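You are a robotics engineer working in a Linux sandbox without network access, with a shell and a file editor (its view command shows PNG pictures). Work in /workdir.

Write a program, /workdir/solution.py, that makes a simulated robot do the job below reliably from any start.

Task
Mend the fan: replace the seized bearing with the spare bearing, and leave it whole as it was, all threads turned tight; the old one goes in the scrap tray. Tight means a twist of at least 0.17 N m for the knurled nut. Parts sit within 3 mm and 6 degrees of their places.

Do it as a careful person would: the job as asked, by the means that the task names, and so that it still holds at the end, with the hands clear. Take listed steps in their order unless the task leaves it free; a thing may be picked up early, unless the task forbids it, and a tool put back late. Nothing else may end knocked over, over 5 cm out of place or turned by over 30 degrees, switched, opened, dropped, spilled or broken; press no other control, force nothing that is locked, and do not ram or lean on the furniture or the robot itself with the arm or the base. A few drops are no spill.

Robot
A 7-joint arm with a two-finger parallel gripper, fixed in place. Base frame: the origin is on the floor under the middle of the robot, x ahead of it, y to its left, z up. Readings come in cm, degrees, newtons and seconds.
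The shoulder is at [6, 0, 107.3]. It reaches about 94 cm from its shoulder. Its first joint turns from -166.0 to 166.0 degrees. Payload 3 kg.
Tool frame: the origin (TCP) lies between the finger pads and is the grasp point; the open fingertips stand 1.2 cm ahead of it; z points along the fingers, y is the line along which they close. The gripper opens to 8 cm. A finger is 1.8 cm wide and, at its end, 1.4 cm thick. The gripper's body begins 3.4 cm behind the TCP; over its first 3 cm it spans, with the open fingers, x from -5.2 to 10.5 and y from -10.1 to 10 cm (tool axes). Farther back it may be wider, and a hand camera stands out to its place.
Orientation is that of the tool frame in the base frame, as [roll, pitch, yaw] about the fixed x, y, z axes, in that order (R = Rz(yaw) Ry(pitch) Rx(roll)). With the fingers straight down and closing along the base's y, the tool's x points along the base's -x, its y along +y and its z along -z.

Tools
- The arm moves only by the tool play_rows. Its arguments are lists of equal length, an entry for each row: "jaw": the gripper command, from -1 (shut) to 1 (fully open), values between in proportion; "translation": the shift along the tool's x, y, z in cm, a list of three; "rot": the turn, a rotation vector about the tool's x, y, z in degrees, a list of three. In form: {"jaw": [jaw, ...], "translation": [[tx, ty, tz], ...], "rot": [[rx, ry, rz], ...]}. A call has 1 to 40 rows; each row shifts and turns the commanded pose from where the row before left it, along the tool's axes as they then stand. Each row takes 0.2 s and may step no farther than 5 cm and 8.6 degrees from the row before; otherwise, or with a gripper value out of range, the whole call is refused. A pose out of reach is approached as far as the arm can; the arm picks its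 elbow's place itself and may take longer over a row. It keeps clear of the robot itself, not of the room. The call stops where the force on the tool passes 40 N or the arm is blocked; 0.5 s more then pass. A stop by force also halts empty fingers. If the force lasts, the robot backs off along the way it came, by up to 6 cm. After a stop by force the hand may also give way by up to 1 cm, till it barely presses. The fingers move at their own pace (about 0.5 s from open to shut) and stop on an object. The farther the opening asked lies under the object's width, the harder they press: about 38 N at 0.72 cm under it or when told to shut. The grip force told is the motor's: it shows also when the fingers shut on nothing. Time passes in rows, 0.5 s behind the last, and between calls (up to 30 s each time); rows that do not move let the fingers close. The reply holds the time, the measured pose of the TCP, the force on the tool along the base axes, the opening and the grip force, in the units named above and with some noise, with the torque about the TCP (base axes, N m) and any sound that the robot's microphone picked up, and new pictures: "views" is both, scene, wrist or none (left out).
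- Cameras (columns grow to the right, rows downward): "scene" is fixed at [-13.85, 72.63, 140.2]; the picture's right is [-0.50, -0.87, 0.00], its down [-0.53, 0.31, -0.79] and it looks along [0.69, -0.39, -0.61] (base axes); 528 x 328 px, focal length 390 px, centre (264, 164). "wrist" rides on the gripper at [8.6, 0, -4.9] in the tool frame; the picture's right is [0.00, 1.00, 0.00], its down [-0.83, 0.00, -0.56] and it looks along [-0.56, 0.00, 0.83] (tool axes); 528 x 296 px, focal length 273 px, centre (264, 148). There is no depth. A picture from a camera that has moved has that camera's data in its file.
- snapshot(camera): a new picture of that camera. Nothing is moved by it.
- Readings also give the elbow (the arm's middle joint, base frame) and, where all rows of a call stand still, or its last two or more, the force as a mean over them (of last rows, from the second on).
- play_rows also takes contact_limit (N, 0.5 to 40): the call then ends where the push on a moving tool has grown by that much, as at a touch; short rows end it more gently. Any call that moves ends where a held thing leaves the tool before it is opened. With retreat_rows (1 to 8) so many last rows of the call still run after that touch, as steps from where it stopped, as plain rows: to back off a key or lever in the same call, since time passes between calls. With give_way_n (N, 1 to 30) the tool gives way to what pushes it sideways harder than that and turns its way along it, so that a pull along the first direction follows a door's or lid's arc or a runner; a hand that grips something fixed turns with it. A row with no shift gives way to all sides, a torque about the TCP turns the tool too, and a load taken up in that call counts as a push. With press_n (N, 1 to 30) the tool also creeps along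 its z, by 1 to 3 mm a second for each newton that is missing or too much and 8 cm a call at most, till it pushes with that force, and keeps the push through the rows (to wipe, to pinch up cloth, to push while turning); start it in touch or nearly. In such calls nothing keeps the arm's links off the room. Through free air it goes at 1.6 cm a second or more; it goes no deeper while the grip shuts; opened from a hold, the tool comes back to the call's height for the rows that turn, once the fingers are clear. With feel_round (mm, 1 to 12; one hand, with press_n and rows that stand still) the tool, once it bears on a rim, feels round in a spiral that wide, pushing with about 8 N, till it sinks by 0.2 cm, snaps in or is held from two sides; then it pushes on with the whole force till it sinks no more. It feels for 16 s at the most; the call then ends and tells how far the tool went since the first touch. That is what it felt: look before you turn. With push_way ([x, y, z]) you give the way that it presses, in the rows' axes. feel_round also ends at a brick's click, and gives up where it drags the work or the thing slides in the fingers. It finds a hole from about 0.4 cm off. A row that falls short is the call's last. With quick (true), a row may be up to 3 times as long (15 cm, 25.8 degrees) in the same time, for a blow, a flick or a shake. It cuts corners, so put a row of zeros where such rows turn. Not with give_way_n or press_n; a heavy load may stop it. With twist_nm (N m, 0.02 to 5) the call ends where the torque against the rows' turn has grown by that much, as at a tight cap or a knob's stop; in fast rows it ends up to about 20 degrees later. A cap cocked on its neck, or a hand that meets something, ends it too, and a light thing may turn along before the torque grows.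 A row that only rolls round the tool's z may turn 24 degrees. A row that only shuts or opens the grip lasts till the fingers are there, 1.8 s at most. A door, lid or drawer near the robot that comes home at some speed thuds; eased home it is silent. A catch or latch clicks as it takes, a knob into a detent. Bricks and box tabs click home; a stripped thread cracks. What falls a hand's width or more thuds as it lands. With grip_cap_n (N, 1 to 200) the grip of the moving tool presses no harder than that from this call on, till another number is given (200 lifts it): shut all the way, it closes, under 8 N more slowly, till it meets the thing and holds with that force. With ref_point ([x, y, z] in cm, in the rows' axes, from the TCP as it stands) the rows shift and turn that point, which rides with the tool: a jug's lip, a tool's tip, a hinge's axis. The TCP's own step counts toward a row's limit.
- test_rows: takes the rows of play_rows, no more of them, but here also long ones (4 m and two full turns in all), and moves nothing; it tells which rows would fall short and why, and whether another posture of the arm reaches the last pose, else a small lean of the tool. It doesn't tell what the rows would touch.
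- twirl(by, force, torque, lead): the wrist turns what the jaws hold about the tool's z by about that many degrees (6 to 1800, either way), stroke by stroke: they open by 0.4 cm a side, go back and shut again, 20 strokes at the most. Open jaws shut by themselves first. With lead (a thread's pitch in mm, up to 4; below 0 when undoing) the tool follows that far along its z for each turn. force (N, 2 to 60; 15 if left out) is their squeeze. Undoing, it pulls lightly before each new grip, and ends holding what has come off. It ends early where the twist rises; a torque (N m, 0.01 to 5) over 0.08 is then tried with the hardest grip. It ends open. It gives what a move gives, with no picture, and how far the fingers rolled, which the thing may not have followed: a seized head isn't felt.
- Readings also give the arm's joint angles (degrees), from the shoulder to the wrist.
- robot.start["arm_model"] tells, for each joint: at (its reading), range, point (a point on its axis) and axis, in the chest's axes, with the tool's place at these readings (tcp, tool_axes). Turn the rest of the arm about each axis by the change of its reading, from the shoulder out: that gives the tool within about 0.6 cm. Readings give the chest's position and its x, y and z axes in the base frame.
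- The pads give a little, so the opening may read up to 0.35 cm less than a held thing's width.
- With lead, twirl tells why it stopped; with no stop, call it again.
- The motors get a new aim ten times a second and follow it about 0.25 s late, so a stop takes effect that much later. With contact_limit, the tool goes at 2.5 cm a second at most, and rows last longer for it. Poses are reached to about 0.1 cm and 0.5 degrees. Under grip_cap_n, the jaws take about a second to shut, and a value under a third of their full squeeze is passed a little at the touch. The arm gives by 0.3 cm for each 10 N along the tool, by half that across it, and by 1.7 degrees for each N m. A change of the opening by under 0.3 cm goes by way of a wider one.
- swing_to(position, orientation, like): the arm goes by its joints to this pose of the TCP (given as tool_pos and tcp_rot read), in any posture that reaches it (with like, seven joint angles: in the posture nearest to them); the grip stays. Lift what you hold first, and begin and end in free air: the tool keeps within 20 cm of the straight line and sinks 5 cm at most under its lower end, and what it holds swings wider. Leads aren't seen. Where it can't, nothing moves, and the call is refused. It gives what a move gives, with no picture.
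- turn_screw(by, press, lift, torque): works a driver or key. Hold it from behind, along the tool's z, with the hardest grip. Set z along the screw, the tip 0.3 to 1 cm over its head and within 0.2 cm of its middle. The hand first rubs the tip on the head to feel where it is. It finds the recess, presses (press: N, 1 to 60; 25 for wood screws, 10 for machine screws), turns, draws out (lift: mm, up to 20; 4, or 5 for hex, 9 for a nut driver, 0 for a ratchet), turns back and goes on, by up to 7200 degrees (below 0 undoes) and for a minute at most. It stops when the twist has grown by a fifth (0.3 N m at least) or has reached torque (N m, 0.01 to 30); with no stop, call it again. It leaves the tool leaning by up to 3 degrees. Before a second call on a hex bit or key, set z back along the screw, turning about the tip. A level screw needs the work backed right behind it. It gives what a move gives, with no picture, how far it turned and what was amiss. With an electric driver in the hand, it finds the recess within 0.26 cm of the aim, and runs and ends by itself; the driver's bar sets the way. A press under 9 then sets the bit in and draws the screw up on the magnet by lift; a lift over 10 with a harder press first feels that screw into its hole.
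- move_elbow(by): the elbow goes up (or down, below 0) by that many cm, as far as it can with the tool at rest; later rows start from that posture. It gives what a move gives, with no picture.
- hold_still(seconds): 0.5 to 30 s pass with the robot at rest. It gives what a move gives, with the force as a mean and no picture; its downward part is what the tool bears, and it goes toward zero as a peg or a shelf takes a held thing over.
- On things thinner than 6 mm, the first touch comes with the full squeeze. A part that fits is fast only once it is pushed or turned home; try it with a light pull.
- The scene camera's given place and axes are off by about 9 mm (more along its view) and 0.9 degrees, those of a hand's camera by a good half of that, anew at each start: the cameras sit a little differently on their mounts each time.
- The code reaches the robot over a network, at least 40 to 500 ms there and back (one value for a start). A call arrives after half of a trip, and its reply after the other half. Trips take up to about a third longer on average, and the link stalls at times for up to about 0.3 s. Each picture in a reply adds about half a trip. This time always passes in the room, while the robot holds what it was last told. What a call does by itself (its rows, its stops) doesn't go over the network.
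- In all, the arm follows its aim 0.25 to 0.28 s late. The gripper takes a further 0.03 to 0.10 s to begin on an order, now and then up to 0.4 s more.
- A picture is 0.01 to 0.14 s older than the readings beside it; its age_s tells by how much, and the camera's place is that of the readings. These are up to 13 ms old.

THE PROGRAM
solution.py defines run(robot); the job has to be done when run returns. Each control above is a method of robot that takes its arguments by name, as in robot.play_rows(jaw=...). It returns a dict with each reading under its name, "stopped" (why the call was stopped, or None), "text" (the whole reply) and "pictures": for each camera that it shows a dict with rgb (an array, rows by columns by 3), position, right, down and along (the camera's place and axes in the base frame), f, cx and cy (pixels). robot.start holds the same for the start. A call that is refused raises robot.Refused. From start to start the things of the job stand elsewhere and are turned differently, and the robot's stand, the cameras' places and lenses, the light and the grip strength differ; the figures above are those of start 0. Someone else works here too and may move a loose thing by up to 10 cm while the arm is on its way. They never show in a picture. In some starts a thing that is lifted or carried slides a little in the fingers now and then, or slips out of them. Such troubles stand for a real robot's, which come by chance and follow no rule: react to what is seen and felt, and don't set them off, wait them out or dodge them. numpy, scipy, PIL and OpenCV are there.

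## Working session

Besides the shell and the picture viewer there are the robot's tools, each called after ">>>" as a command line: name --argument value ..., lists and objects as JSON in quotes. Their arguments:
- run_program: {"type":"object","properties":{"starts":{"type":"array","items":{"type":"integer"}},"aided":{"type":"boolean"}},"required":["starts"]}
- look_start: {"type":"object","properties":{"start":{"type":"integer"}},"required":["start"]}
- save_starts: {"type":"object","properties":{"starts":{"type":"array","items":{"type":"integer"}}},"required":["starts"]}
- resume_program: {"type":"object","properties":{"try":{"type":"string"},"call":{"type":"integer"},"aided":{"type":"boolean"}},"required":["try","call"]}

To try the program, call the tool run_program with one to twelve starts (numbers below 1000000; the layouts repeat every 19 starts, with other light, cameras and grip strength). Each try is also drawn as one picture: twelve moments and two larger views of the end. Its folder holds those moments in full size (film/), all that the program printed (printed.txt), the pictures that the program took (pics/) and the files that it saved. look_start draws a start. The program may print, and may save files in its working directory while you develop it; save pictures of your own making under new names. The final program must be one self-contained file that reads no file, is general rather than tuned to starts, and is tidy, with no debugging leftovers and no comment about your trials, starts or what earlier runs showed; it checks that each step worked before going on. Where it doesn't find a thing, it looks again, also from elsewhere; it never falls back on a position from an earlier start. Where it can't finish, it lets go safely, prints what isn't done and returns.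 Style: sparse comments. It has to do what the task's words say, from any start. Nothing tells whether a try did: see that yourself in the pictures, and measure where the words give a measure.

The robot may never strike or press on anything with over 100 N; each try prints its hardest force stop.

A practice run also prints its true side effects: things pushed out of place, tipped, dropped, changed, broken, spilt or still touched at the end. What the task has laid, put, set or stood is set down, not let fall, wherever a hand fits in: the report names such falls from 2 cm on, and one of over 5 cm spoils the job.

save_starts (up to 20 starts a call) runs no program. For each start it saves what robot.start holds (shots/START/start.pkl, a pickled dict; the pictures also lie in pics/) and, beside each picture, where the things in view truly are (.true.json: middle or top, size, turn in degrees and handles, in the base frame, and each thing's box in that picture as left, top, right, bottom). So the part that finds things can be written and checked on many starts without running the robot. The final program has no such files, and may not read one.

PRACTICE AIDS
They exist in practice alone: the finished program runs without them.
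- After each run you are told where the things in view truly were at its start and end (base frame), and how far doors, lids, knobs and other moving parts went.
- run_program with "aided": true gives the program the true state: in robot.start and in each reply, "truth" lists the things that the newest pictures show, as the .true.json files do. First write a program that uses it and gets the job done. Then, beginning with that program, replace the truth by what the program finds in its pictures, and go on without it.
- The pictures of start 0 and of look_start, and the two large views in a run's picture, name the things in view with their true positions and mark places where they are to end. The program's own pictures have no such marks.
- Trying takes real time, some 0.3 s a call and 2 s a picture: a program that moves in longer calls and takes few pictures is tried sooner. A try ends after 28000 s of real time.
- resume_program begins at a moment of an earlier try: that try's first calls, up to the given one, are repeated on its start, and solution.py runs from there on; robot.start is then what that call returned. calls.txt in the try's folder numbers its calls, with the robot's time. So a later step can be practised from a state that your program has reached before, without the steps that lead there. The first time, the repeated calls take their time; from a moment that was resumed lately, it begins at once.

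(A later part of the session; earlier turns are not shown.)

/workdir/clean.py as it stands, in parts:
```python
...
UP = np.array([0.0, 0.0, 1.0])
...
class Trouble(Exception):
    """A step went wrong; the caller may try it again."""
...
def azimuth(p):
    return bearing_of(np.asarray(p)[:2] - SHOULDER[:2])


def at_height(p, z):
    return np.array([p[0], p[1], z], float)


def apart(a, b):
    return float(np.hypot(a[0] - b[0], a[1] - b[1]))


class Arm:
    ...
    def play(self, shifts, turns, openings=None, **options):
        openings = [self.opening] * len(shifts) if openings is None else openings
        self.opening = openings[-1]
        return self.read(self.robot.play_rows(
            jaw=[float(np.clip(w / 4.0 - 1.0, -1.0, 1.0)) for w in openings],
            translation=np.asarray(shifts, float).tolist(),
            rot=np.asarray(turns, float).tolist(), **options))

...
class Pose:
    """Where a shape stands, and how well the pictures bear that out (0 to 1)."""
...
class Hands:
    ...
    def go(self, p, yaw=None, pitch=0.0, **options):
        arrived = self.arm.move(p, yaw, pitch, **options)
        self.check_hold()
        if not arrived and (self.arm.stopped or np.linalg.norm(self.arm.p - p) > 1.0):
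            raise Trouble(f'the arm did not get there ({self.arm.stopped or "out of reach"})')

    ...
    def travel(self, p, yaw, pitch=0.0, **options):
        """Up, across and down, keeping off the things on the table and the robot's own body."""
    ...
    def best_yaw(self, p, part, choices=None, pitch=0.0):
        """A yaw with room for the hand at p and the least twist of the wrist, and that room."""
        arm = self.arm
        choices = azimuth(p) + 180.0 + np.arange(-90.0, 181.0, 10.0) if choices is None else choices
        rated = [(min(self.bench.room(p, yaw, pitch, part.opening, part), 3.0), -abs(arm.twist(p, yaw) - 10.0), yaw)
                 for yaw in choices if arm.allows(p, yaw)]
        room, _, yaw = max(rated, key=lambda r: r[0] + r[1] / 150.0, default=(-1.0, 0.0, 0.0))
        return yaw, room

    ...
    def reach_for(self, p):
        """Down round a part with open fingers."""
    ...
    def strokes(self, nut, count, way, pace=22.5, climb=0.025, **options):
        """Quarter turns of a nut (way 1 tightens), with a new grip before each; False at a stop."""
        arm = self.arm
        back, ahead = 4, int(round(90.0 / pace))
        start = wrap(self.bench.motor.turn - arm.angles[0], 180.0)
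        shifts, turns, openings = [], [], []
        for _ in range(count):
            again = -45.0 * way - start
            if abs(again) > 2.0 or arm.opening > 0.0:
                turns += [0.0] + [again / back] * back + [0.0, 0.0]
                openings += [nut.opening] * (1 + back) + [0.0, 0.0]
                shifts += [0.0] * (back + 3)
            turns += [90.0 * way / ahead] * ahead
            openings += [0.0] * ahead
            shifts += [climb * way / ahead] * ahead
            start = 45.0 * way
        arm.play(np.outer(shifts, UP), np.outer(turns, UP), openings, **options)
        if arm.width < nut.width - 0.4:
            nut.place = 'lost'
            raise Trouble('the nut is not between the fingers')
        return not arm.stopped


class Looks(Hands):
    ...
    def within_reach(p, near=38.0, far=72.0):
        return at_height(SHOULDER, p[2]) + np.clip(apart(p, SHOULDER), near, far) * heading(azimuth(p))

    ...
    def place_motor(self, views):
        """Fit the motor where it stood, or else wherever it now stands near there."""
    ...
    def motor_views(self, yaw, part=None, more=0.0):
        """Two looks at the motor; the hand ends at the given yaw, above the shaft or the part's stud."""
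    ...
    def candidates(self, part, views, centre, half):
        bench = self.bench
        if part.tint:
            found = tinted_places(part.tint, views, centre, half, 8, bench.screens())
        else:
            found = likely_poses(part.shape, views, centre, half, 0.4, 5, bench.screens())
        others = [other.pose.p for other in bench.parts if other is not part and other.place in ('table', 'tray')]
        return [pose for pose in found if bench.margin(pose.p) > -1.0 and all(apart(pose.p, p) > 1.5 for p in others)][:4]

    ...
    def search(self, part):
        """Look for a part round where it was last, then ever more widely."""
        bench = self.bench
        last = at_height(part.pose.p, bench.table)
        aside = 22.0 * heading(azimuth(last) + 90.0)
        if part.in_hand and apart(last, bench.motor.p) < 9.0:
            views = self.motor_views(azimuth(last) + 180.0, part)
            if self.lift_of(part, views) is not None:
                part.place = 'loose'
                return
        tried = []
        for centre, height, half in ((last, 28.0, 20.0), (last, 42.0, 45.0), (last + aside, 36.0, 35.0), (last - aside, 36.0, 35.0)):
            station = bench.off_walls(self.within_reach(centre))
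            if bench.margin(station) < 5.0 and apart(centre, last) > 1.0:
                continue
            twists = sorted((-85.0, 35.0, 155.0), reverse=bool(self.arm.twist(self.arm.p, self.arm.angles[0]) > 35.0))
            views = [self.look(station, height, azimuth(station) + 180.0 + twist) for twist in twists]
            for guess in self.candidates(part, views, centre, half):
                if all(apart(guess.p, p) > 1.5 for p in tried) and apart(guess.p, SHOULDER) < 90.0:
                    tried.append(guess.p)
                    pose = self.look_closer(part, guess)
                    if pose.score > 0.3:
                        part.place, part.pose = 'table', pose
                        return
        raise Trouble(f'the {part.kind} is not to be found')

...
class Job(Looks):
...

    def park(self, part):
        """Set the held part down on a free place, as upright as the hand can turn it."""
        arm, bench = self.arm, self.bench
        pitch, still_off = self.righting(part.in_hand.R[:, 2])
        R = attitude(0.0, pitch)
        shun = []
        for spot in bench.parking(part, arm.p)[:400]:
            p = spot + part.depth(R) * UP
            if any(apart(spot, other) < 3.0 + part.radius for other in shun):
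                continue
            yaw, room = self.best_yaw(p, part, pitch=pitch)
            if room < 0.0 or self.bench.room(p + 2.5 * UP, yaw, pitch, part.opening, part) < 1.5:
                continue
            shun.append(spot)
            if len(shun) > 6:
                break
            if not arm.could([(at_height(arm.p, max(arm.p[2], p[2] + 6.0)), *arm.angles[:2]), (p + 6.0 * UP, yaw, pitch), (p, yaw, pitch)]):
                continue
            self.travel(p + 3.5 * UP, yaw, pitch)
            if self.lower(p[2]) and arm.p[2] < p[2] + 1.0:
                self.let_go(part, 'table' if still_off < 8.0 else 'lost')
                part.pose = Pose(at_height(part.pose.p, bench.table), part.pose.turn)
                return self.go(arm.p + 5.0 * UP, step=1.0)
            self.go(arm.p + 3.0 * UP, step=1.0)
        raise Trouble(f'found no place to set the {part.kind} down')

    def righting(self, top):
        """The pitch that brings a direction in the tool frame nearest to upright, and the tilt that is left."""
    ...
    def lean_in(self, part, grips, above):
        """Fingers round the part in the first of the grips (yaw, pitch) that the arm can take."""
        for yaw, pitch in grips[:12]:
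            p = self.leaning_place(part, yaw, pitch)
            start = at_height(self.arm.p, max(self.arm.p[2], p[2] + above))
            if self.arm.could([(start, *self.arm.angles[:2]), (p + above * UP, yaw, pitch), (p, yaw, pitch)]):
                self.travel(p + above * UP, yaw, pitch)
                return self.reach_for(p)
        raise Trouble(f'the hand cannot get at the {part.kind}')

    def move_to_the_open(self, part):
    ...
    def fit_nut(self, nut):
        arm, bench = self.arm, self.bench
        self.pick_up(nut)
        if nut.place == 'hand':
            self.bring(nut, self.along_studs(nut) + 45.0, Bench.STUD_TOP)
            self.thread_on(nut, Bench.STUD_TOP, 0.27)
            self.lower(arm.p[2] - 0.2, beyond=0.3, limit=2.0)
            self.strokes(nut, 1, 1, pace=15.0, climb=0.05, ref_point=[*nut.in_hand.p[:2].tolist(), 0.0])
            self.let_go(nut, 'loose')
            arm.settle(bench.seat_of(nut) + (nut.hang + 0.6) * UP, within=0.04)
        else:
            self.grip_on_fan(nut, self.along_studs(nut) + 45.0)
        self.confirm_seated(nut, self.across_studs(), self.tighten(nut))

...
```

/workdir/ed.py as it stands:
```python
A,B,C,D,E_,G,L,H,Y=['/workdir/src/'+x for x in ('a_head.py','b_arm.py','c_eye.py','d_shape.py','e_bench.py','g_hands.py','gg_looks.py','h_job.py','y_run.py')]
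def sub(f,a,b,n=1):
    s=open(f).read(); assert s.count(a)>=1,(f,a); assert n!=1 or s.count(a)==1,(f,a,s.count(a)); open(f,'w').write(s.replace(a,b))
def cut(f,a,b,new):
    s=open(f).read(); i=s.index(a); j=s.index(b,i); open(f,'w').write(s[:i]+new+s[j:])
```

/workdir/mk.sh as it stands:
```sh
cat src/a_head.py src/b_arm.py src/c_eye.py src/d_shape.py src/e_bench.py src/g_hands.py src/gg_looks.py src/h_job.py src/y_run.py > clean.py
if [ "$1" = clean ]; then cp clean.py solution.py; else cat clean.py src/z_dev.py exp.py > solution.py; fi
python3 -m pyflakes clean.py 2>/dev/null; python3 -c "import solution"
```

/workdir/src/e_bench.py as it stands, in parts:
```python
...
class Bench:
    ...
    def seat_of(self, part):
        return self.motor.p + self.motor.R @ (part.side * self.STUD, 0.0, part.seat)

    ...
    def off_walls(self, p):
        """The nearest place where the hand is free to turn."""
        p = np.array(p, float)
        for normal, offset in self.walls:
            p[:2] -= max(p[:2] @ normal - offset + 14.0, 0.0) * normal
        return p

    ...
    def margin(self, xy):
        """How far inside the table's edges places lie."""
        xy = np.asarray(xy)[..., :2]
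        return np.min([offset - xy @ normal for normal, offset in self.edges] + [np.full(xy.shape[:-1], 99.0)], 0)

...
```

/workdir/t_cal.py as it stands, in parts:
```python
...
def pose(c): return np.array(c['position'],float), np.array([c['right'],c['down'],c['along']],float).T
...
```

```bash
cd /workdir && cat > v/e1.py <<'EOF'
from ed import *
sub(G,"""        arm.play(np.outer(shifts, UP), np.outer(turns, UP), openings, **options)
        if arm.width < nut.width - 0.4:
            nut.place = 'lost'
            raise""","""        shifts = np.outer(shifts, UP)
        if openings[0] > 0.0 and arm.opening == 0.0:
            shifts[0] += np.clip(0.013 * arm.force * (1, 1, 0), -0.1, 0.1) @ arm.R  # ease the sideways load on the motor
        arm.play(shifts, np.outer(turns, UP), openings, **options)
        if arm.width < nut.width - 0.4:
            nut.place, nut.pose = 'loose', Pose(self.bench.seat_of(nut))
            raise""")
sub(H,"self.strokes(nut, 1, 1, pace=15.0, climb=0.05,","self.strokes(nut, 1, 1, pace=8.0, climb=0.05,")
sub(L,"""        if part.in_hand and apart(last, bench.motor.p) < 9.0:
            views = self.motor_views(azimuth(last) + 180.0, part)
""","""        if part.in_hand and apart(last, bench.motor.p) < 9.0:
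            views = self.motor_views(azimuth(last) + 180.0, part)
            if part.tint:
                self.place_motor(views)
""")
sub(L,"""        return [pose for pose in found if bench.margin(pose.p) > -1.0 and all(apart(pose.p, p) > 1.5 for p in others)][:4]""",
"""        return [pose for pose in found if bench.margin(pose.p) > -1.0 and apart(pose.p, bench.motor.p) > 4.8
                and all(apart(pose.p, p) > 1.5 for p in others)][:4]""")
sub(H,'''    def park(self, part):
        """Set the held part down on a free place, as upright as the hand can turn it."""
''','''    def park(self, part):
        if not self.set_down(part):
            p = self.bench.off_walls(self.within_reach(at_height(self.arm.p, self.bench.table + 20.0), 48.0, 60.0))
            self.travel(p, azimuth(p) + 180.0)
            if not self.set_down(part):
                raise Trouble(f'found no place to set the {part.kind} down')

    def set_down(self, part):
        """Put the held part on a free place, as upright as the hand can turn it."""
''')
sub(H,"""                return self.go(arm.p + 5.0 * UP, step=1.0)
            self.go(arm.p + 3.0 * UP, step=1.0)
        raise Trouble(f'found no place to set the {part.kind} down')
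""","""                self.go(arm.p + 5.0 * UP, step=1.0)
                return True
            self.go(arm.p + 3.0 * UP, step=1.0)
        return False
""")
sub(H,"""                return self.reach_for(p)
        raise Trouble(f'the hand cannot""","""                return self.reach_for(p)
        part.place = part.place if part.on_fan else 'lost'
        raise Trouble(f'the hand cannot""")
sub(H,"""        arm = self.arm
        for _ in range(12):
            if part.place == 'lost':""","""        arm = self.arm
        if part.place == 'hand' and part is not self.old and part.in_hand.tilt < 172.0:
            self.park(part)
        for _ in range(12):
            if part.place == 'lost':""")
EOF
python3 - < v/e1.py && sh mk.sh && grep -n "def tilt" -A3 src/*.py
```

```text
src/d_shape.py:84:    def tilt(self):
src/d_shape.py-85-        return np.degrees(np.arccos(np.clip(self.R[2, 2], -1.0, 1.0)))
src/d_shape.py-86-
src/d_shape.py-87-
```

>>> run_program --starts '[90,91,92,93,94,95,96,97,98,99,100,101]'

```text
start 90: the program ran to its end; ended at 1131 s after 430 calls; force stops 0; side effects: none; picture: runs/033_start90/film.png
truly, at the start (base frame, cm): exhaust fan motor middle [38.7, 71.5, 80.3], turned -30.0 degrees; end shield middle [37.8, 69.9, 81.5], turned -30.0 degrees; spare bearing middle [60.2, 54.5, 74.4], turned -162.0 degrees; knurled nut middle [42.4, 67.3, 81.4], turned -30.0 degrees; fan impeller middle [37.8, 69.9, 86.2], turned -30.0 degrees; tray top [10.0, 76.0, 74.4], turned 0.0 degrees
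truly, at the end (base frame, cm): exhaust fan motor middle [38.4, 71.3, 80.3], turned -29.0 degrees; end shield middle [37.5, 69.7, 81.5], turned -29.0 degrees; knurled nut middle [32.9, 72.3, 81.4], turned -76.0 degrees; knurled nut middle [42.1, 67.1, 81.4], turned 3.0 degrees; fan impeller middle [37.5, 69.7, 86.2], turned -29.0 degrees; seized bearing middle [9.3, 76.0, 74.8], turned -90.0 degrees; tray top [10.0, 76.0, 74.4], turned 0.0 degrees; fan leaflet middle [51.9, 97.8, 87.3], turned -1.0 degrees; scrap tray middle [10.0, 76.0, 75.2], turned 0.0 degrees
430 The fan is mended and the seized bearing lies in the scrap tray.

start 91: the program ran to its end; ended at 1121 s after 416 calls; force stops 0; side effects: none; picture: runs/033_start91/film.png
truly, at the start (base frame, cm): exhaust fan motor middle [38.1, 52.2, 80.3], turned 16.0 degrees; end shield middle [38.6, 50.4, 81.5], turned 16.0 degrees; spare bearing middle [21.9, 35.9, 74.4], turned 88.0 degrees; knurled nut middle [33.5, 49.0, 81.4], turned 16.0 degrees; knurled nut middle [43.7, 51.9, 81.4], turned 16.0 degrees; fan impeller middle [38.6, 50.4, 86.2], turned 16.0 degrees; tray top [0.0, 51.0, 74.4], turned 0.0 degrees
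truly, at the end (base frame, cm): exhaust fan motor middle [38.2, 52.1, 80.3], turned 15.0 degrees; end shield middle [38.7, 50.3, 81.5], turned 15.0 degrees; knurled nut middle [33.6, 48.9, 81.4], turned 5.0 degrees; knurled nut middle [43.8, 51.7, 81.4], turned 80.0 degrees; fan impeller middle [38.7, 50.3, 86.2], turned 15.0 degrees; seized bearing middle [-0.9, 51.0, 74.8], turned 45.0 degrees; tray top [0.0, 51.0, 74.4], turned 0.0 degrees; fan leaflet middle [28.2, 73.3, 87.3], turned 1.0 degrees
416 The fan is mended and the seized bearing lies in the scrap tray.

start 92: the program ran to its end; ended at 1117 s after 419 calls; force stops 0; side effects: none; picture: runs/033_start92/film.png
truly, at the start (base frame, cm): exhaust fan motor middle [16.3, 51.7, 80.3], turned -10.0 degrees; end shield middle [16.0, 49.9, 81.5], turned -10.0 degrees; spare bearing middle [56.3, 52.8, 74.4], turned -167.0 degrees; knurled nut middle [10.8, 50.9, 81.4], turned -10.0 degrees; fan impeller middle [16.0, 49.9, 86.2], turned -10.0 degrees; tray top [0.0, 61.0, 74.4], turned 0.0 degrees
truly, at the end (base frame, cm): exhaust fan motor middle [16.3, 51.3, 80.3], turned -10.0 degrees; end shield middle [16.0, 49.5, 81.5], turned -11.0 degrees; knurled nut middle [10.7, 50.4, 81.4], turned 34.0 degrees; fan impeller middle [16.0, 49.5, 86.2], turned -10.0 degrees; seized bearing middle [-1.0, 61.0, 74.8], turned 91.0 degrees; tray top [0.0, 61.0, 74.4], turned 0.0 degrees; scrap tray middle [0.0, 61.0, 75.2], turned 0.0 degrees
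419 The fan is mended and the seized bearing lies in the scrap tray.

start 93: the program ran to its end; ended at 1157 s after 427 calls; force stops 0; side effects: none; picture: runs/033_start93/film.png
truly, at the start (base frame, cm): exhaust fan motor middle [32.0, 54.5, 80.3], turned -16.0 degrees; end shield middle [31.5, 52.8, 81.5], turned -16.0 degrees; spare bearing middle [51.0, 47.5, 74.4], turned -160.0 degrees; knurled nut middle [26.4, 54.2, 81.4], turned -16.0 degrees; fan impeller middle [31.5, 52.8, 86.2], turned -16.0 degrees; tray top [18.4, 74.9, 74.4], turned -45.0 degrees
truly, at the end (base frame, cm): exhaust fan motor middle [31.8, 54.4, 80.3], turned -16.0 degrees; end shield middle [31.3, 52.7, 81.5], turned -17.0 degrees; knurled nut middle [26.2, 54.1, 81.4], turned 34.0 degrees; knurled nut middle [36.4, 51.2, 81.4], turned -65.0 degrees; fan impeller middle [31.3, 52.6, 86.2], turned -16.0 degrees; seized bearing middle [17.8, 75.7, 74.8], turned -121.0 degrees; tray top [18.4, 74.9, 74.4], turned -45.0 degrees; fan leaflet middle [49.5, 72.4, 87.3], turned -50.0 degrees; scrap tray middle [18.4, 74.9, 75.2], turned -45.0 degrees
427 The fan is mended and the seized bearing lies in the scrap tray.

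start 94: the program ran to its end; ended at 111 s after 46 calls; force stops 0; side effects: none; picture: runs/033_start94/film.png
truly, at the start (base frame, cm): exhaust fan motor middle [39.5, -20.1, 80.3], turned -122.0 degrees; end shield middle [37.9, -19.1, 81.5], turned -122.0 degrees; knurled nut middle [40.8, -14.6, 81.4], turned -122.0 degrees; fan impeller middle [37.9, -19.1, 86.2], turned -122.0 degrees; tray top [51.0, 5.0, 74.4], turned -90.0 degrees; fan leaflet middle [68.8, -25.7, 87.3], turned -105.0 degrees; scrap tray middle [51.0, 5.0, 75.2], turned -90.0 degrees
truly, at the end (base frame, cm): exhaust fan motor middle [39.5, -20.1, 80.3], turned -122.0 degrees; end shield middle [37.9, -19.1, 81.5], turned -122.0 degrees; spare bearing middle [36.7, -34.3, 74.4], turned 63.0 degrees; knurled nut middle [40.8, -14.6, 81.4], turned -122.0 degrees; knurled nut middle [35.1, -23.6, 81.4], turned -122.0 degrees; fan impeller middle [47.0, -24.5, 78.3], turned -126.0 degrees; tray top [51.0, 5.0, 74.4], turned -90.0 degrees; fan leaflet middle [68.8, -25.7, 87.3], turned -105.0 degrees; scrap tray middle [51.0, 5.0, 75.2], turned -90.0 degrees
24 Trying to take off the impeller: found no place to set the impeller down.
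27 Trying to take off the impeller: found no place to set the impeller down.
30 Trying to take off the impeller: found no place to set the impeller down.
33 Trying to take off the impeller: found no place to set the impeller down.
36 Trying to take off the impeller: found no place to set the impeller down.
39 Trying to take off the impeller: found no place to set the impeller down.
46 Not done: take off the impeller; take off the first nut; take off the second nut; take off the end shield; put the seized bearing in the scrap tray; fit the spare bearing; fit the end shield; screw on the first nut; screw on the second nut; fit the impeller; clear the hand.

start 95: the program ran to its end; ended at 1200 s after 450 calls; force stops 0; side effects: none; picture: runs/033_start95/film.png
truly, at the start (base frame, cm): exhaust fan motor middle [55.0, 31.8, 80.3], turned 10.0 degrees; end shield middle [55.3, 30.0, 81.5], turned 10.0 degrees; spare bearing middle [46.1, 45.2, 74.4], turned 171.0 degrees; knurled nut middle [50.1, 29.1, 81.4], turned 10.0 degrees; knurled nut middle [60.5, 31.0, 81.4], turned 10.0 degrees; fan impeller middle [55.3, 30.0, 86.2], turned 10.0 degrees; tray top [32.5, 60.8, 74.4], turned -45.0 degrees; scrap tray middle [32.5, 60.8, 75.2], turned -45.0 degrees
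truly, at the end (base frame, cm): exhaust fan motor middle [54.9, 31.6, 80.3], turned 10.0 degrees; end shield middle [55.3, 29.8, 81.5], turned 10.0 degrees; knurled nut middle [50.0, 28.8, 81.4], turned -37.0 degrees; knurled nut middle [60.5, 30.7, 81.4], turned -29.0 degrees; fan impeller middle [55.2, 29.8, 86.2], turned 10.0 degrees; seized bearing middle [31.8, 61.2, 74.8], turned 31.0 degrees; tray top [32.5, 60.8, 74.4], turned -45.0 degrees; fan leaflet middle [65.2, 57.4, 87.3], turned -49.0 degrees
450 The fan is mended and the seized bearing lies in the scrap tray.

start 96: the program ran to its end; ended at 1077 s after 476 calls; force stops 0; side effects: none; picture: runs/033_start96/film.png
truly, at the start (base frame, cm): exhaust fan motor middle [28.0, 51.4, 80.3], turned -79.0 degrees; end shield middle [26.2, 51.1, 81.5], turned -79.0 degrees; spare bearing middle [48.8, 38.1, 74.4], turned 22.0 degrees; knurled nut middle [25.2, 56.3, 81.4], turned -79.0 degrees; knurled nut middle [27.2, 45.9, 81.4], turned -79.0 degrees; fan impeller middle [26.2, 51.1, 86.2], turned -79.0 degrees; tray top [0.0, 56.0, 74.4], turned 0.0 degrees; scrap tray middle [0.0, 56.0, 75.2], turned 0.0 degrees
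truly, at the end (base frame, cm): exhaust fan motor middle [27.5, 51.0, 80.3], turned -78.0 degrees; end shield middle [25.6, 50.7, 81.5], turned -78.0 degrees; knurled nut middle [24.6, 55.9, 81.4], turned -110.0 degrees; knurled nut middle [26.8, 45.5, 81.4], turned -108.0 degrees; fan impeller middle [25.7, 50.7, 86.2], turned -78.0 degrees; seized bearing middle [-0.9, 55.9, 74.8], turned -90.0 degrees; tray top [0.0, 56.0, 74.4], turned 0.0 degrees; fan leaflet middle [32.2, 74.4, 87.3], turned 6.0 degrees; scrap tray middle [0.0, 56.0, 75.2], turned 0.0 degrees
476 The fan is mended and the seized bearing lies in the scrap tray.

start 97: the program ran to its end; ended at 1142 s after 463 calls; force stops 0; side effects: none; picture: runs/033_start97/film.png
truly, at the start (base frame, cm): exhaust fan motor middle [36.4, 56.1, 80.3], turned 10.0 degrees; end shield middle [36.7, 54.3, 81.5], turned 10.0 degrees; spare bearing middle [33.9, 69.5, 74.4], turned 27.0 degrees; knurled nut middle [41.9, 55.3, 81.4], turned 10.0 degrees; fan impeller middle [36.7, 54.3, 86.2], turned 10.0 degrees; tray top [10.0, 66.0, 74.4], turned 0.0 degrees
truly, at the end (base frame, cm): exhaust fan motor middle [36.5, 55.9, 80.3], turned 10.0 degrees; end shield middle [36.8, 54.1, 81.5], turned 9.0 degrees; knurled nut middle [31.6, 53.2, 81.4], turned -10.0 degrees; knurled nut middle [42.0, 55.0, 81.4], turned 155.0 degrees; fan impeller middle [36.8, 54.1, 86.2], turned 9.0 degrees; seized bearing middle [9.3, 66.1, 74.8], turned -45.0 degrees; tray top [10.0, 66.0, 74.4], turned 0.0 degrees; fan leaflet middle [32.7, 84.9, 87.3], turned -2.0 degrees; scrap tray middle [10.0, 66.0, 75.2], turned 0.0 degrees
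407 Trying to fit the impeller: the impeller slipped out of the fingers.
463 The fan is mended and the seized bearing lies in the scrap tray.

start 98: the program ran to its end; ended at 1079 s after 437 calls; force stops 0; side effects: none; picture: runs/033_start98/film.png
truly, at the start (base frame, cm): exhaust fan motor middle [42.0, 50.8, 80.3], turned -115.0 degrees; end shield middle [40.3, 51.5, 81.5], turned -115.0 degrees; spare bearing middle [63.7, 27.7, 74.4], turned 96.0 degrees; knurled nut middle [38.1, 46.7, 81.4], turned -115.0 degrees; fan impeller middle [40.3, 51.5, 86.2], turned -115.0 degrees; tray top [32.5, 74.9, 74.4], turned -45.0 degrees
truly, at the end (base frame, cm): exhaust fan motor middle [41.9, 50.9, 80.3], turned -115.0 degrees; end shield middle [40.2, 51.6, 81.5], turned -115.0 degrees; knurled nut middle [38.1, 46.8, 81.4], turned -128.0 degrees; fan impeller middle [40.3, 51.6, 86.2], turned -115.0 degrees; seized bearing middle [31.9, 75.3, 74.8], turned -135.0 degrees; tray top [32.5, 74.9, 74.4], turned -45.0 degrees; fan leaflet middle [69.7, 64.3, 87.3], turned -35.0 degrees; scrap tray middle [32.5, 74.9, 75.2], turned -45.0 degrees
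437 The fan is mended and the seized bearing lies in the scrap tray.

start 99: the program ran to its end; ended at 1048 s after 425 calls; force stops 0; side effects: none; picture: runs/033_start99/film.png
truly, at the start (base frame, cm): exhaust fan motor middle [30.5, 57.2, 80.3], turned 22.0 degrees; end shield middle [31.2, 55.5, 81.5], turned 22.0 degrees; spare bearing middle [43.4, 34.5, 74.4], turned 2.0 degrees; knurled nut middle [36.1, 57.5, 81.4], turned 22.0 degrees; fan impeller middle [31.2, 55.5, 86.2], turned 22.0 degrees; tray top [10.0, 56.0, 74.4], turned 0.0 degrees
truly, at the end (base frame, cm): exhaust fan motor middle [30.4, 57.1, 80.3], turned 20.0 degrees; end shield middle [31.1, 55.3, 81.5], turned 20.0 degrees; knurled nut middle [26.1, 53.5, 81.4], turned -139.0 degrees; knurled nut middle [36.0, 57.2, 81.4], turned -16.0 degrees; fan impeller middle [31.1, 55.4, 86.2], turned 21.0 degrees; seized bearing middle [9.1, 55.9, 74.8], turned -45.0 degrees; tray top [10.0, 56.0, 74.4], turned 0.0 degrees; fan leaflet middle [41.1, 78.8, 87.3], turned 0.0 degrees; scrap tray middle [10.0, 56.0, 75.2], turned 0.0 degrees
425 The fan is mended and the seized bearing lies in the scrap tray.

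start 100: the program ran to its end; ended at 835 s after 295 calls; force stops 0; side effects: none; picture: runs/033_start100/film.png
truly, at the start (base frame, cm): exhaust fan motor middle [30.2, 38.7, 80.3], turned 19.0 degrees; end shield middle [30.8, 36.9, 81.5], turned 19.0 degrees; spare bearing middle [16.8, 52.1, 74.4], turned 19.0 degrees; knurled nut middle [25.8, 35.2, 81.4], turned 19.0 degrees; knurled nut middle [35.8, 38.6, 81.4], turned 19.0 degrees; fan impeller middle [30.8, 36.9, 86.2], turned 19.0 degrees; tray top [0.0, 51.0, 74.4], turned 0.0 degrees
truly, at the end (base frame, cm): exhaust fan motor middle [30.2, 38.2, 80.3], turned 16.0 degrees; end shield middle [12.8, 37.8, 75.3], turned 21.0 degrees; spare bearing middle [15.1, 61.2, 74.4], turned 9.0 degrees; knurled nut middle [22.0, 48.7, 74.8], turned 16.0 degrees; knurled nut middle [39.7, 49.1, 74.8], turned 161.0 degrees; fan impeller middle [50.4, 39.9, 75.6], turned 14.0 degrees; seized bearing middle [-0.8, 50.8, 74.8], turned 91.0 degrees; tray top [0.0, 51.0, 74.4], turned 0.0 degrees; scrap tray middle [0.0, 51.0, 75.2], turned 0.0 degrees; fan leaflet middle [42.2, 69.8, 87.3], turned 7.0 degrees
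212 Trying to fit the spare bearing: the fingers closed to 0.0 cm, not on the spare bearing.
223 Trying to fit the spare bearing: the hand cannot get at the spare bearing.
250 Trying to fit the spare bearing: the hand cannot get at the spare bearing.
265 Trying to fit the spare bearing: the hand cannot get at the spare bearing.
278 Trying to fit the spare bearing: the hand cannot get at the spare bearing.
293 Trying to fit the spare bearing: the hand cannot get at the spare bearing.
295 Not done: fit the spare bearing; fit the end shield; screw on the first nut; screw on the second nut; fit the impeller; clear the hand.

start 101: the program ran to its end; ended at 1147 s after 509 calls; force stops 0; side effects: none; picture: runs/033_start101/film.png
truly, at the start (base frame, cm): exhaust fan motor middle [28.7, 52.3, 80.3], turned 18.0 degrees; end shield middle [29.2, 50.5, 81.5], turned 18.0 degrees; spare bearing middle [45.6, 60.1, 74.4], turned 102.0 degrees; knurled nut middle [24.2, 48.9, 81.4], turned 18.0 degrees; fan impeller middle [29.2, 50.5, 86.2], turned 18.0 degrees; scrap tray middle [5.0, 61.0, 75.2], turned 0.0 degrees
truly, at the end (base frame, cm): exhaust fan motor middle [28.5, 51.7, 80.3], turned 19.0 degrees; end shield middle [29.1, 50.0, 81.5], turned 19.0 degrees; knurled nut middle [24.0, 48.3, 81.4], turned -113.0 degrees; knurled nut middle [34.1, 51.7, 81.4], turned 51.0 degrees; fan impeller middle [29.0, 50.0, 86.2], turned 19.0 degrees; seized bearing middle [4.2, 61.0, 74.8], turned 61.0 degrees; tray top [5.0, 61.0, 74.4], turned 0.0 degrees; fan leaflet middle [41.2, 77.0, 87.3], turned 2.0 degrees; scrap tray middle [5.0, 61.0, 75.2], turned 0.0 degrees
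385 Trying to screw on the second nut: the nut slipped out of the fingers.
509 The fan is mended and the seized bearing lies in the scrap tray.
```

```bash
cd /workdir && python3 v/lat.py 033; python3 lg.py 033_start94 v | cut -c1-260 | head -12; python3 lg.py 033_start100 v | sed -n '/^\(19[0-9]\|2[0-9][0-9]\) /p' | cut -c1-230 | head -40
```

```text
tart100 U -0.26,-0.26 F-4,-5 m7 | U -0.18,+0.00 F-1,-0 m4
tart101 U -0.14,-0.10 F-1,-1 m4 | U -0.17,-0.00 F-2,+0 m7 | T +0.02,+0.00 F-0,-1 m3 | T -0.15,+0.00 F-2,-0 m5
start90 U -0.14,+0.02 F-3,+0 m4 | U -0.06,+0.08 F-1,+0 m5 | T +0.06,+0.03 F+1,-0 m5 | T -0.13,+0.05 F-1,+1 m6
start91 U -0.05,-0.08 F-1,-1 m2 | U +0.12,+0.08 F+2,+2 m6 | T +0.02,-0.01 F+0,+0 m6 | T -0.07,+0.02 F-0,-0 m4
start92 U -0.20,-0.03 F-3,-1 m5 | U -0.12,+0.07 F-2,+1 m7 | T -0.09,-0.07 F-1,-1 m4 | T -0.15,+0.02 F-3,-0 m5
start93 U -0.18,-0.05 F-3,-1 m4 | U -0.08,+0.03 F-2,+1 m4 | T +0.07,-0.03 F+1,+0 m5 | T -0.01,+0.07 F+0,+1 m5
start94 
start95 U -0.06,-0.13 F-1,-3 m5 | U +0.02,+0.04 F+0,-0 m4 | T -0.00,+0.10 F+0,+1 m4 | T -0.06,-0.13 F-1,-0 m5
start96 U -0.10,+0.11 F-2,+0 m5 | U +0.04,+0.09 F+1,+0 m4 | T -0.18,-0.03 F-3,+0 m5 | T -0.10,+0.19 F+0,+2 m5
start97 U -0.03,-0.04 F-1,-1 m5 | U +0.04,+0.03 F-0,-0 m4 | T +0.13,-0.00 F+2,+0 m5 | T -0.09,+0.05 F-1,-1 m4
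start98 U -0.05,-0.00 F-0,-0 m4 | U -0.00,-0.03 F+0,-0 m4 | T -0.05,+0.06 F-0,+0 m3 | T +0.13,-0.04 F+1,+0 m6
start99 U -0.08,-0.09 F-2,-2 m4 | U +0.10,+0.04 F+2,+1 m5 | T +0.06,+0.05 F+1,+1 m4 | T +0.03,+0.10 F+1,+0 m7
6 * spot_impeller [ 37.93 -19.11  84.61] t21.7 tilt0 s0.78 5s
14 * find_tray [50.83  4.92 74.  ] t89.7 tilt0 s0.65
14 * candidates [[ 36.73 -34.13  74.  ] t0.0 tilt0 s0.30, [ 38.23 -11.93  74.  ] t0.0 tilt0 s0.21, [ 31.33 -22.43  74.  ] t0.0 tilt0 s0.19, [ 44.53 -23.03  74.  ] t0.0 tilt0 s0.13] | spare bearing/lost None
14 * survey table 74.00 mount [ 8.46  0.47 -4.72  0.56 -0.19 -0.09] spare spare bearing/table [ 36.67 -34.31  74.  ] t0.0 tilt0 s0.58 edges [(90, 32), (180, 13), (-90, 22)] board True 62s
17 * place_motor True [ 37.91 -19.11  74.  ] t0.0 tilt0 s0.00
17 * lift_of -0.03 | impeller/fan [ 37.93 -19.11  84.57] t21.7 tilt0 s0.67
22    heard: pop
24 !! Trying to take off the impeller: found no place to set the impeller down.
27 !! Trying to take off the impeller: found no place to set the impeller down.
30 !! Trying to take off the impeller: found no place to set the impeller down.
33 !! Trying to take off the impeller: found no place to set the impeller down.
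36 !! Trying to take off the impeller: found no place to set the impeller down.
193    heard: pop
196 * find_tray [ 0.01 50.93 74.01] t0.2 tilt0 s0.71
203 * see_part True | spare bearing/table [16.84 52.08 74.01] t0.0 tilt0 s0.77
212 !! Trying to fit the spare bearing: the fingers closed to 0.0 cm, not on the spare bearing.
215 * see_part False | spare bearing/lost [16.84 52.08 74.01] t0.0 tilt0 s0.77
219 * candidates [[26.84 32.08 74.01] t0.0 tilt0 s0.26, [28.64 43.48 74.01] t0.0 tilt0 s0.22, [14.24 61.18 74.01] t0.0 tilt0 s0.21, [ 2.84 56.38 74.01] t0.0 tilt0 s0.09] | spare bearing/lost [16.84 52.08 74.01] t0.0 tilt0 s0.77
221 * candidates [[27.44 32.98 74.01] t0.0 tilt0 s0.21] | spare bearing/lost [16.84 52.08 74.01] t0.0 tilt0 s0.77
221 * look_closer [27.87 33.07 75.59] t61.1 tilt90 s0.31 | spare bearing/lost [16.84 52.08 74.01] t0.0 tilt0 s0.77 7s
221 * search None | spare bearing/table [27.87 33.07 75.59] t61.1 tilt90 s0.31 16s
223 !! Trying to fit the spare bearing: the hand cannot get at the spare bearing.
227 * candidates [[25.87 31.37 74.01] t0.0 tilt0 s0.23, [36.97 40.37 74.01] t0.0 tilt0 s0.18, [37.57 34.67 74.01] t0.0 tilt0 s0.18, [28.27 43.67 74.01] t0.0 tilt0 s0.16] | spare bearing/lost [27.87 33.07 75.59] t61.1 tilt90 s0.31
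229 * candidates [[25.87 31.37 74.01] t0.0 tilt0 s0.21] | spare bearing/lost [27.87 33.07 75.59] t61.1 tilt90 s0.31
229 * look_closer [25.5  31.01 74.09] t0.0 tilt0 s0.13 | spare bearing/lost [27.87 33.07 75.59] t61.1 tilt90 s0.31 7s
231 * candidates [] | spare bearing/lost [27.87 33.07 75.59] t61.1 tilt90 s0.31
231 * look_closer [0. 0. 0.] t0.0 tilt0 s0.00 | spare bearing/lost [27.87 33.07 75.59] t61.1 tilt90 s0.31
233 * candidates [[36.67 34.97 74.01] t0.0 tilt0 s0.21] | spare bearing/lost [27.87 33.07 75.59] t61.1 tilt90 s0.31
233 * look_closer [35.98 34.75 75.53] t40.1 tilt90 s0.08 | spare bearing/lost [27.87 33.07 75.59] t61.1 tilt90 s0.31
237 * candidates [[28.57 43.67 74.01] t0.0 tilt0 s0.20] | spare bearing/lost [27.87 33.07 75.59] t61.1 tilt90 s0.31
237 * look_closer [28.23 43.98 75.56] t107.6 tilt90 s0.20 | spare bearing/lost [27.87 33.07 75.59] t61.1 tilt90 s0.31 9s
241 * candidates [[37.77 34.87 74.01] t0.0 tilt0 s0.19, [25.77 31.27 74.01] t0.0 tilt0 s0.19, [28.77 43.27 74.01] t0.0 tilt0 s0.18, [36.27 39.37 74.01] t0.0 tilt0 s0.15] | spare bearing/lost [27.87 33.07 75.59] t61.1 tilt90 s0.31
245 * candidates [[14.13 61.2  74.01] t0.0 tilt0 s0.26, [25.83 31.8  74.01] t0.0 tilt0 s0.23, [28.53 43.2  74.01] t0.0 tilt0 s0.19, [41.43 37.2  74.01] t0.0 tilt0 s0.09] | spare bearing/lost [27.87 33.07 75.59] t61.1 tilt90 s0.31
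248 * candidates [[14.13 61.2  74.01] t0.0 tilt0 s0.17] | spare bearing/lost [27.87 33.07 75.59] t61.1 tilt90 s0.31
248 * look_closer [15.   61.26 74.04] t0.0 tilt0 s0.79 | spare bearing/lost [27.87 33.07 75.59] t61.1 tilt90 s0.31 7s
248 * search None | spare bearing/table [15.   61.26 74.04] t0.0 tilt0 s0.79 59s
250 !! Trying to fit the spare bearing: the hand cannot get at the spare bearing.
255 * candidates [[28.6  43.66 74.01] t0.0 tilt0 s0.24, [14.2  61.36 74.01] t0.0 tilt0 s0.19, [13.3  41.26 74.01] t0.0 tilt0 s0.13, [ 3.1  55.96 74.01] t0.0 tilt0 s0.09] | spare bearing/lost [15.   61.26 74.04] t0.0 tilt0 s0.79
258 * candidates [[28.6  43.66 74.01] t0.0 tilt0 s0.21] | spare bearing/lost [15.   61.26 74.04] t0.0 tilt0 s0.79
258 * look_closer [28.52 43.72 73.96] t0.0 tilt0 s0.14 | spare bearing/lost [15.   61.26 74.04] t0.0 tilt0 s0.79 10s
263 * candidates [[14.2  61.36 74.01] t0.0 tilt0 s0.17] | spare bearing/lost [15.   61.26 74.04] t0.0 tilt0 s0.79
263 * look_closer [15.03 61.26 74.03] t0.0 tilt0 s0.77 | spare bearing/lost [15.   61.26 74.04] t0.0 tilt0 s0.79 15s
263 * search None | spare bearing/table [15.03 61.26 74.03] t0.0 tilt0 s0.77 34s
265 !! Trying to fit the spare bearing: the hand cannot get at the spare bearing.
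268 * candidates [[28.63 43.36 74.01] t0.0 tilt0 s0.23, [14.23 61.36 74.01] t0.0 tilt0 s0.19, [13.33 41.26 74.01] t0.0 tilt0 s0.13, [ 3.13 55.96 74.01] t0.0 tilt0 s0.09] | spare bearing/lost [15.03 61.26 74.03] t0.0 tilt0 s0.77
271 * candidates [[28.63 43.36 74.01] t0.0 tilt0 s0.21] | spare bearing/lost [15.03 61.26 74.03] t0.0 tilt0 s0.77
271 * look_closer [28.59 43.72 74.16] t0.0 tilt0 s0.15 | spare bearing/lost [15.03 61.26 74.03] t0.0 tilt0 s0.77 9s
276 * candidates [[14.23 61.36 74.01] t0.0 tilt0 s0.18] | spare bearing/lost [15.03 61.26 74.03] t0.0 tilt0 s0.77
276 * look_closer [15.04 61.26 74.04] t0.0 tilt0 s0.81 | spare bearing/lost [15.03 61.26 74.03] t0.0 tilt0 s0.77 14s
276 * search None | spare bearing/table [15.04 61.26 74.04] t0.0 tilt0 s0.81 32s
278 !! Trying to fit the spare bearing: the hand cannot get at the spare bearing.
283 * candidates [[28.64 43.36 74.01] t0.0 tilt0 s0.23, [14.24 61.36 74.01] t0.0 tilt0 s0.19, [13.34 41.26 74.01] t0.0 tilt0 s0.13, [ 3.14 55.96 74.01] t0.0 tilt0 s0.09] | spare bearing/lost [15.04 61.26 74.04] t0.0 tilt0 s0.81
```

View /workdir/runs/033_start94/film.png

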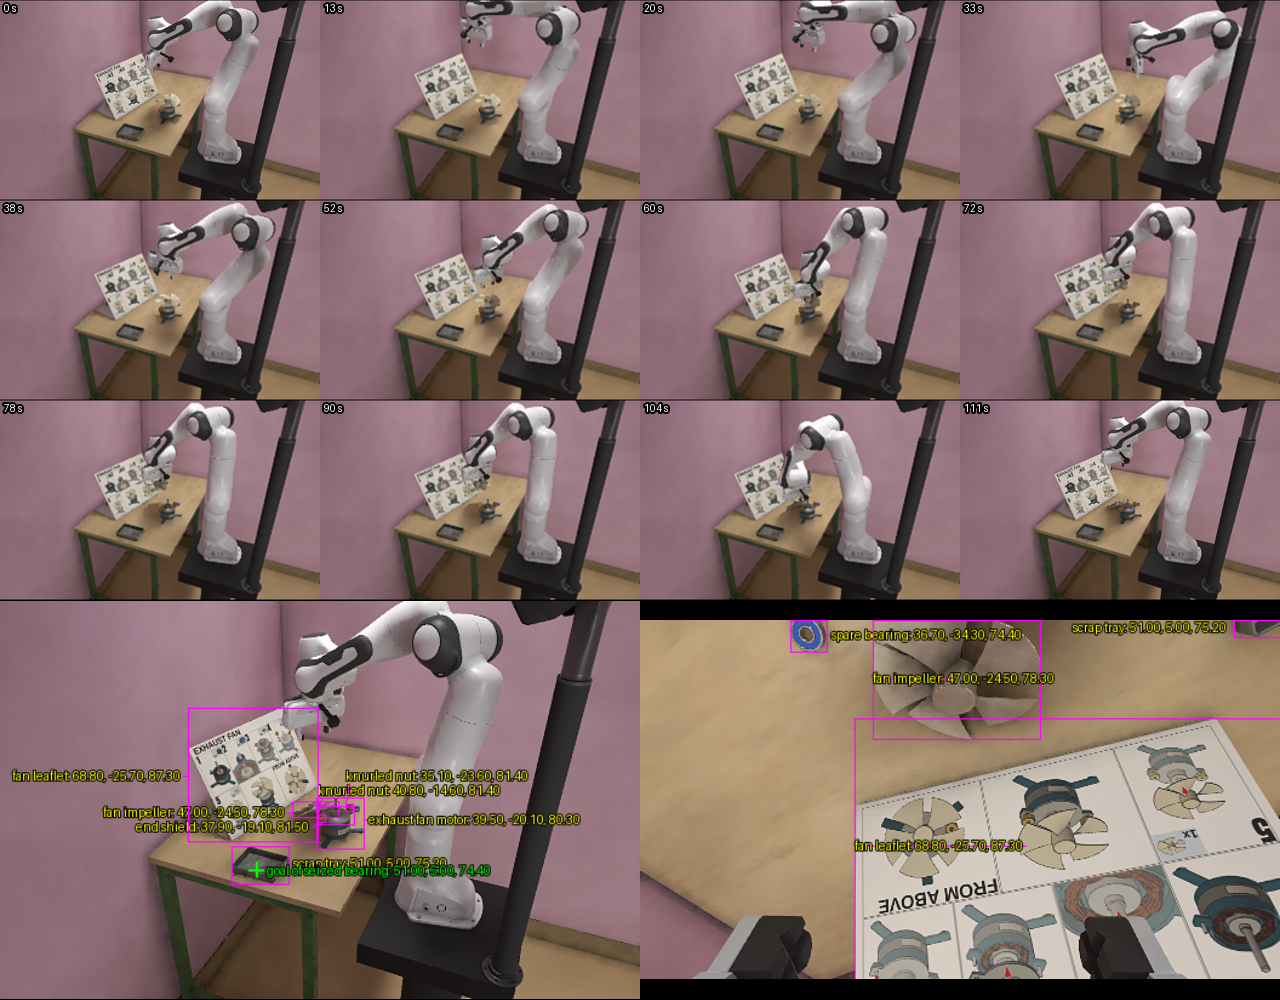

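```bash
cd /workdir && grep -n "def table_edges" src/*.py && sed -n '/^def table_edges/,/^$/p' src/c_eye.py src/d_shape.py | head -80; cat dev.py; grep -h "^\* survey" runs/03[0-3]_*/log.txt | sed 's/.*edges/edges/' | paste <(grep -l "^\* survey" runs/03[0-3]_*/log.txt | sed 's/runs.//;s/.log.txt//' ) - | awk '{s=$1; sub(/.*start/,"",s); print s%19, $0}' | sort -n | cut -c1-110
```

```text
src/d_shape.py:189:def table_edges(views, middle, inside, hidden):
def table_edges(views, middle, inside, hidden):
    """The long straight edges round some points inside, as (outward normal, offset)."""
    grid = square_grid(middle, 75.0, 0.5)
    field = edge_plan(views, grid, middle[2], hidden)
    xy, field = grid[np.abs(field) > 0.15] - middle[:2], field[np.abs(field) > 0.15]
    votes = []
    for way in range(360):
        facing = np.maximum((field * np.exp(-2j * np.radians(way))).real - 0.7 * np.abs(field), 0.0)
        beside = np.abs(xy @ heading(way + 90)[:2]) < 45.0
        beyond = np.arange(70) > ((inside - middle) @ heading(way)).max() - 1.5
        votes.append(np.histogram(xy @ heading(way)[:2], 70, (0.0, 70.0), weights=facing * beside)[0] * beyond)
    votes = np.array(votes)
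    first = votes.max(1).reshape(4, 90).sum(0).argmax()
    return [(heading(way)[:2], middle[:2] @ heading(way)[:2] + np.argmax(votes[way] > 0.6 * votes[way].max()))
            for way in range(first, 360, 90) if votes[way].max() > 6.0]

import pickle, numpy as np, cv2
np.set_printoptions(precision=2, suppress=True, linewidth=170)
def load(run):
    m=pickle.load(open(f'/workdir/runs/{run}/meta.pkl','rb'))
    for e in m: e['rgb']=cv2.imdecode(e['png'],1)
    return m
def sheet(imgs,out,cols=3,scale=1.0,labels=None):
    ims=[]
    for i,im in enumerate(imgs):
        im=np.ascontiguousarray(im)
        if im.ndim==2: im=cv2.cvtColor(im,cv2.COLOR_GRAY2RGB)
        if scale!=1: im=cv2.resize(im,None,fx=scale,fy=scale,interpolation=cv2.INTER_AREA if scale<1 else cv2.INTER_CUBIC)
        else: im=im.copy()
        cv2.putText(im,str(labels[i] if labels else i),(4,14),0,0.45,(255,255,0),1)
        ims.append(im)
    h=max(i.shape[0] for i in ims); w=max(i.shape[1] for i in ims)
    rows=(len(ims)+cols-1)//cols
    S=np.zeros((rows*h,cols*w,3),np.uint8)
    for i,im in enumerate(ims): S[i//cols*h:i//cols*h+im.shape[0],i%cols*w:i%cols*w+im.shape[1]]=im
    cv2.imwrite(out,S[:,:,::-1])
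SURV=[f'019_start{s}' for s in range(10)]+[f'020_start{s}' for s in range(10,19)]
import glob
def src(*names):
    return '\n'.join(open(f).read() for f in sorted(glob.glob('/workdir/src/[a-y]*.py')) if not names or f.split('/')[-1][0] in names)
def mkview(G,e,mount):
    v=G['View'](dict(e['reply'],pictures={'wrist':dict(e['cam'],rgb=e['rgb'])}),mount); v.e=e; return v
def truth(m,name,i=None):
    out=None
    for e in (m if i is None else m[:i+1]):
        for t in e['reply'].get('truth',[]):
            if t['name']==name and 'centre' in t: out=t
    return out
FULL=['022_start1']+[f'023_start{s}' for s in (38,40,41,43,46,49,51,52,54,56)]
def views(G,run):
    m=load(run); mt=G['Mount'](); mt.x=pickle.load(open(f'/workdir/runs/{run}/mount.pkl','rb'))
    return [mkview(G,e,mt) for e in m]
def tr(v,name,near=None):
    ts=[t for t in v.e['reply'].get('truth',[]) if t['name']==name and 'centre' in t]
    if near is not None: ts.sort(key=lambda t:np.hypot(t['centre'][0]-near[0],t['centre'][1]-near[1]))
    return ts[0] if ts else None
def overlay(shape,pose,v,S=3,size=(520,420),gamma=0.7,centre=None):
    eye=(v.c-pose.p)@pose.R
    P,_=shape.edges(eye,2.5*np.linalg.norm(eye)/v.f); uv=v.project(P@pose.R.T+pose.p)
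    c=(uv.min(0)+uv.max(0))/2 if centre is None else np.array(centre)
    M=np.array([[S,0,size[0]/2-S*c[0]],[0,S,size[1]/2-S*c[1]]])
    im=cv2.warpAffine(((v.rgb/255.)**gamma*255).astype(np.uint8),M,size,flags=cv2.INTER_CUBIC)
    for q in uv@M[:,:2].T+M[:,2]: cv2.circle(im,(int(q[0]*8),int(q[1]*8)),8,(0,255,0),-1,cv2.LINE_AA,3)
    return im
def job_at(G, run, i=None, m=None):
    """views of an unaided run, and a job restored to the state at picture i"""
    m = m or load(run)
    job = G['Job'].__new__(G['Job'])
    class R: start = dict(m[0]['reply'], pictures={'wrist': dict(m[0]['cam'], rgb=m[0]['rgb'])})
    G['Job'].__init__(job, R)
    st = [e['state'] for e in m[:None if i is None else i + 1] if e['state']][-1]
    G['_restore'](job, st)
    return job, [mkview(G, e, job.mount) for e in m]
def env():
    G = {}; exec(src() + open('/workdir/src/z_dev.py').read().split('def _trace')[0], G); return G
0 031_start76	edges [(45, 38), (135, 45), (-135, 21), (-45, 45)] board True 60s
0 033_start95	edges [(45, 38), (135, 45), (-135, 21), (-45, 45)] board True 64s
1 031_start77	edges [(0, 57), (180, 34), (-90, 21)] board True 60s
1 033_start96	edges [(0, 57), (180, 34), (-90, 21)] board True 52s
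2 030_start59	edges [(0, 56), (180, 35), (-90, 14)] board True 71s
2 031_start78	edges [(0, 57), (180, 34), (-90, 14)] board True 49s
2 033_start97	edges [(0, 57), (180, 34), (-90, 14)] board True 49s
3 030_start60	edges [(135, 29), (-135, 15), (-45, 61)] board True 59s
3 031_start79	edges [(135, 30), (-135, 15), (-45, 61)] board True 52s
3 032_start79	edges [(135, 30), (-135, 15), (-45, 61)] board True 66s
3 033_start98	edges [(135, 29), (-135, 15), (-45, 61)] board True 48s
4 030_start61	edges [(0, 62), (90, 11), (180, 29), (-90, 26)] board True 71s
4 031_start80	edges [(0, 62), (180, 29), (-90, 26)] board True 55s
4 033_start99	edges [(0, 62), (180, 29), (-90, 26)] board True 49s
5 030_start62	edges [(0, 53), (90, 19), (180, 13), (-90, 12)] board True 71s
5 032_start81	edges [(0, 52), (180, 38), (-90, 12)] board True 57s
5 033_start100	edges [(0, 52), (180, 38), (-90, 12)] board True 58s
6 030_start63	edges [(0, 59), (90, 14), (180, 32), (-90, 16)] board True 92s
6 032_start82	edges [(0, 59), (180, 32), (-90, 16)] board True 59s
6 033_start101	edges [(0, 59), (180, 32), (-90, 16)] board True 53s
7 030_start64	edges [(0, 61), (90, 18), (180, 29), (-90, 16)] board True 103s
7 032_start83	edges [(0, 62), (180, 29), (-90, 16)] board True 70s
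8 030_start65	edges [(1, 63), (91, 16), (-179, 28), (-89, 17)] board True 90s
8 032_start84	edges [(0, 63), (180, 28), (-90, 17)] board True 59s
9 030_start66	edges [(0, 48), (180, 43), (-90, 22)] board True 63s
9 032_start85	edges [(0, 48), (90, 37), (180, 43), (-90, 22)] board True 66s
10 030_start67	edges [(0, 59), (180, 32), (-90, 20)] board True 91s
10 032_start86	edges [(0, 59), (180, 32), (-90, 20)] board True 61s
11 030_start68	edges [(0, 10), (90, 44), (180, 27), (-90, 47)] board True 60s
11 032_start87	edges [(0, 32), (90, 44), (180, 27), (-90, 47)] board True 71s
12 031_start69	edges [(0, 55), (180, 36), (-90, 14)] board True 60s
12 032_start88	edges [(0, 55), (180, 36), (-90, 14)] board True 62s
13 031_start70	edges [(135, 38), (-135, 13), (-45, 53)] board True 49s
13 032_start89	edges [(135, 38), (-135, 13), (-45, 53)] board True 60s
14 031_start71	edges [(0, 55), (180, 35), (-90, 20)] board True 59s
14 032_start71	edges [(0, 55), (180, 35), (-90, 20)] board True 57s
14 033_start90	edges [(0, 55), (180, 35), (-90, 20)] board True 59s
15 031_start72	edges [(0, 45), (180, 46), (-90, 26)] board True 59s
15 033_start91	edges [(0, 44), (180, 46), (-90, 26)] board True 65s
16 031_start73	edges [(0, 67), (180, 23), (-90, 15)] board True 53s
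16 033_start92	edges [(0, 67), (180, 23), (-90, 15)] board True 49s
17 031_start74	edges [(135, 32), (-135, 20), (-45, 58)] board True 66s
17 033_start93	edges [(135, 32), (-135, 20), (-45, 58)] board True 59s
18 031_start75	edges [(90, 32), (180, 13), (-90, 59)] board True 53s
18 032_start75	edges [(90, 32), (180, 13), (-90, 59)] board True 65s
18 033_start94	edges [(90, 32), (180, 13), (-90, 22)] board True 62s
```

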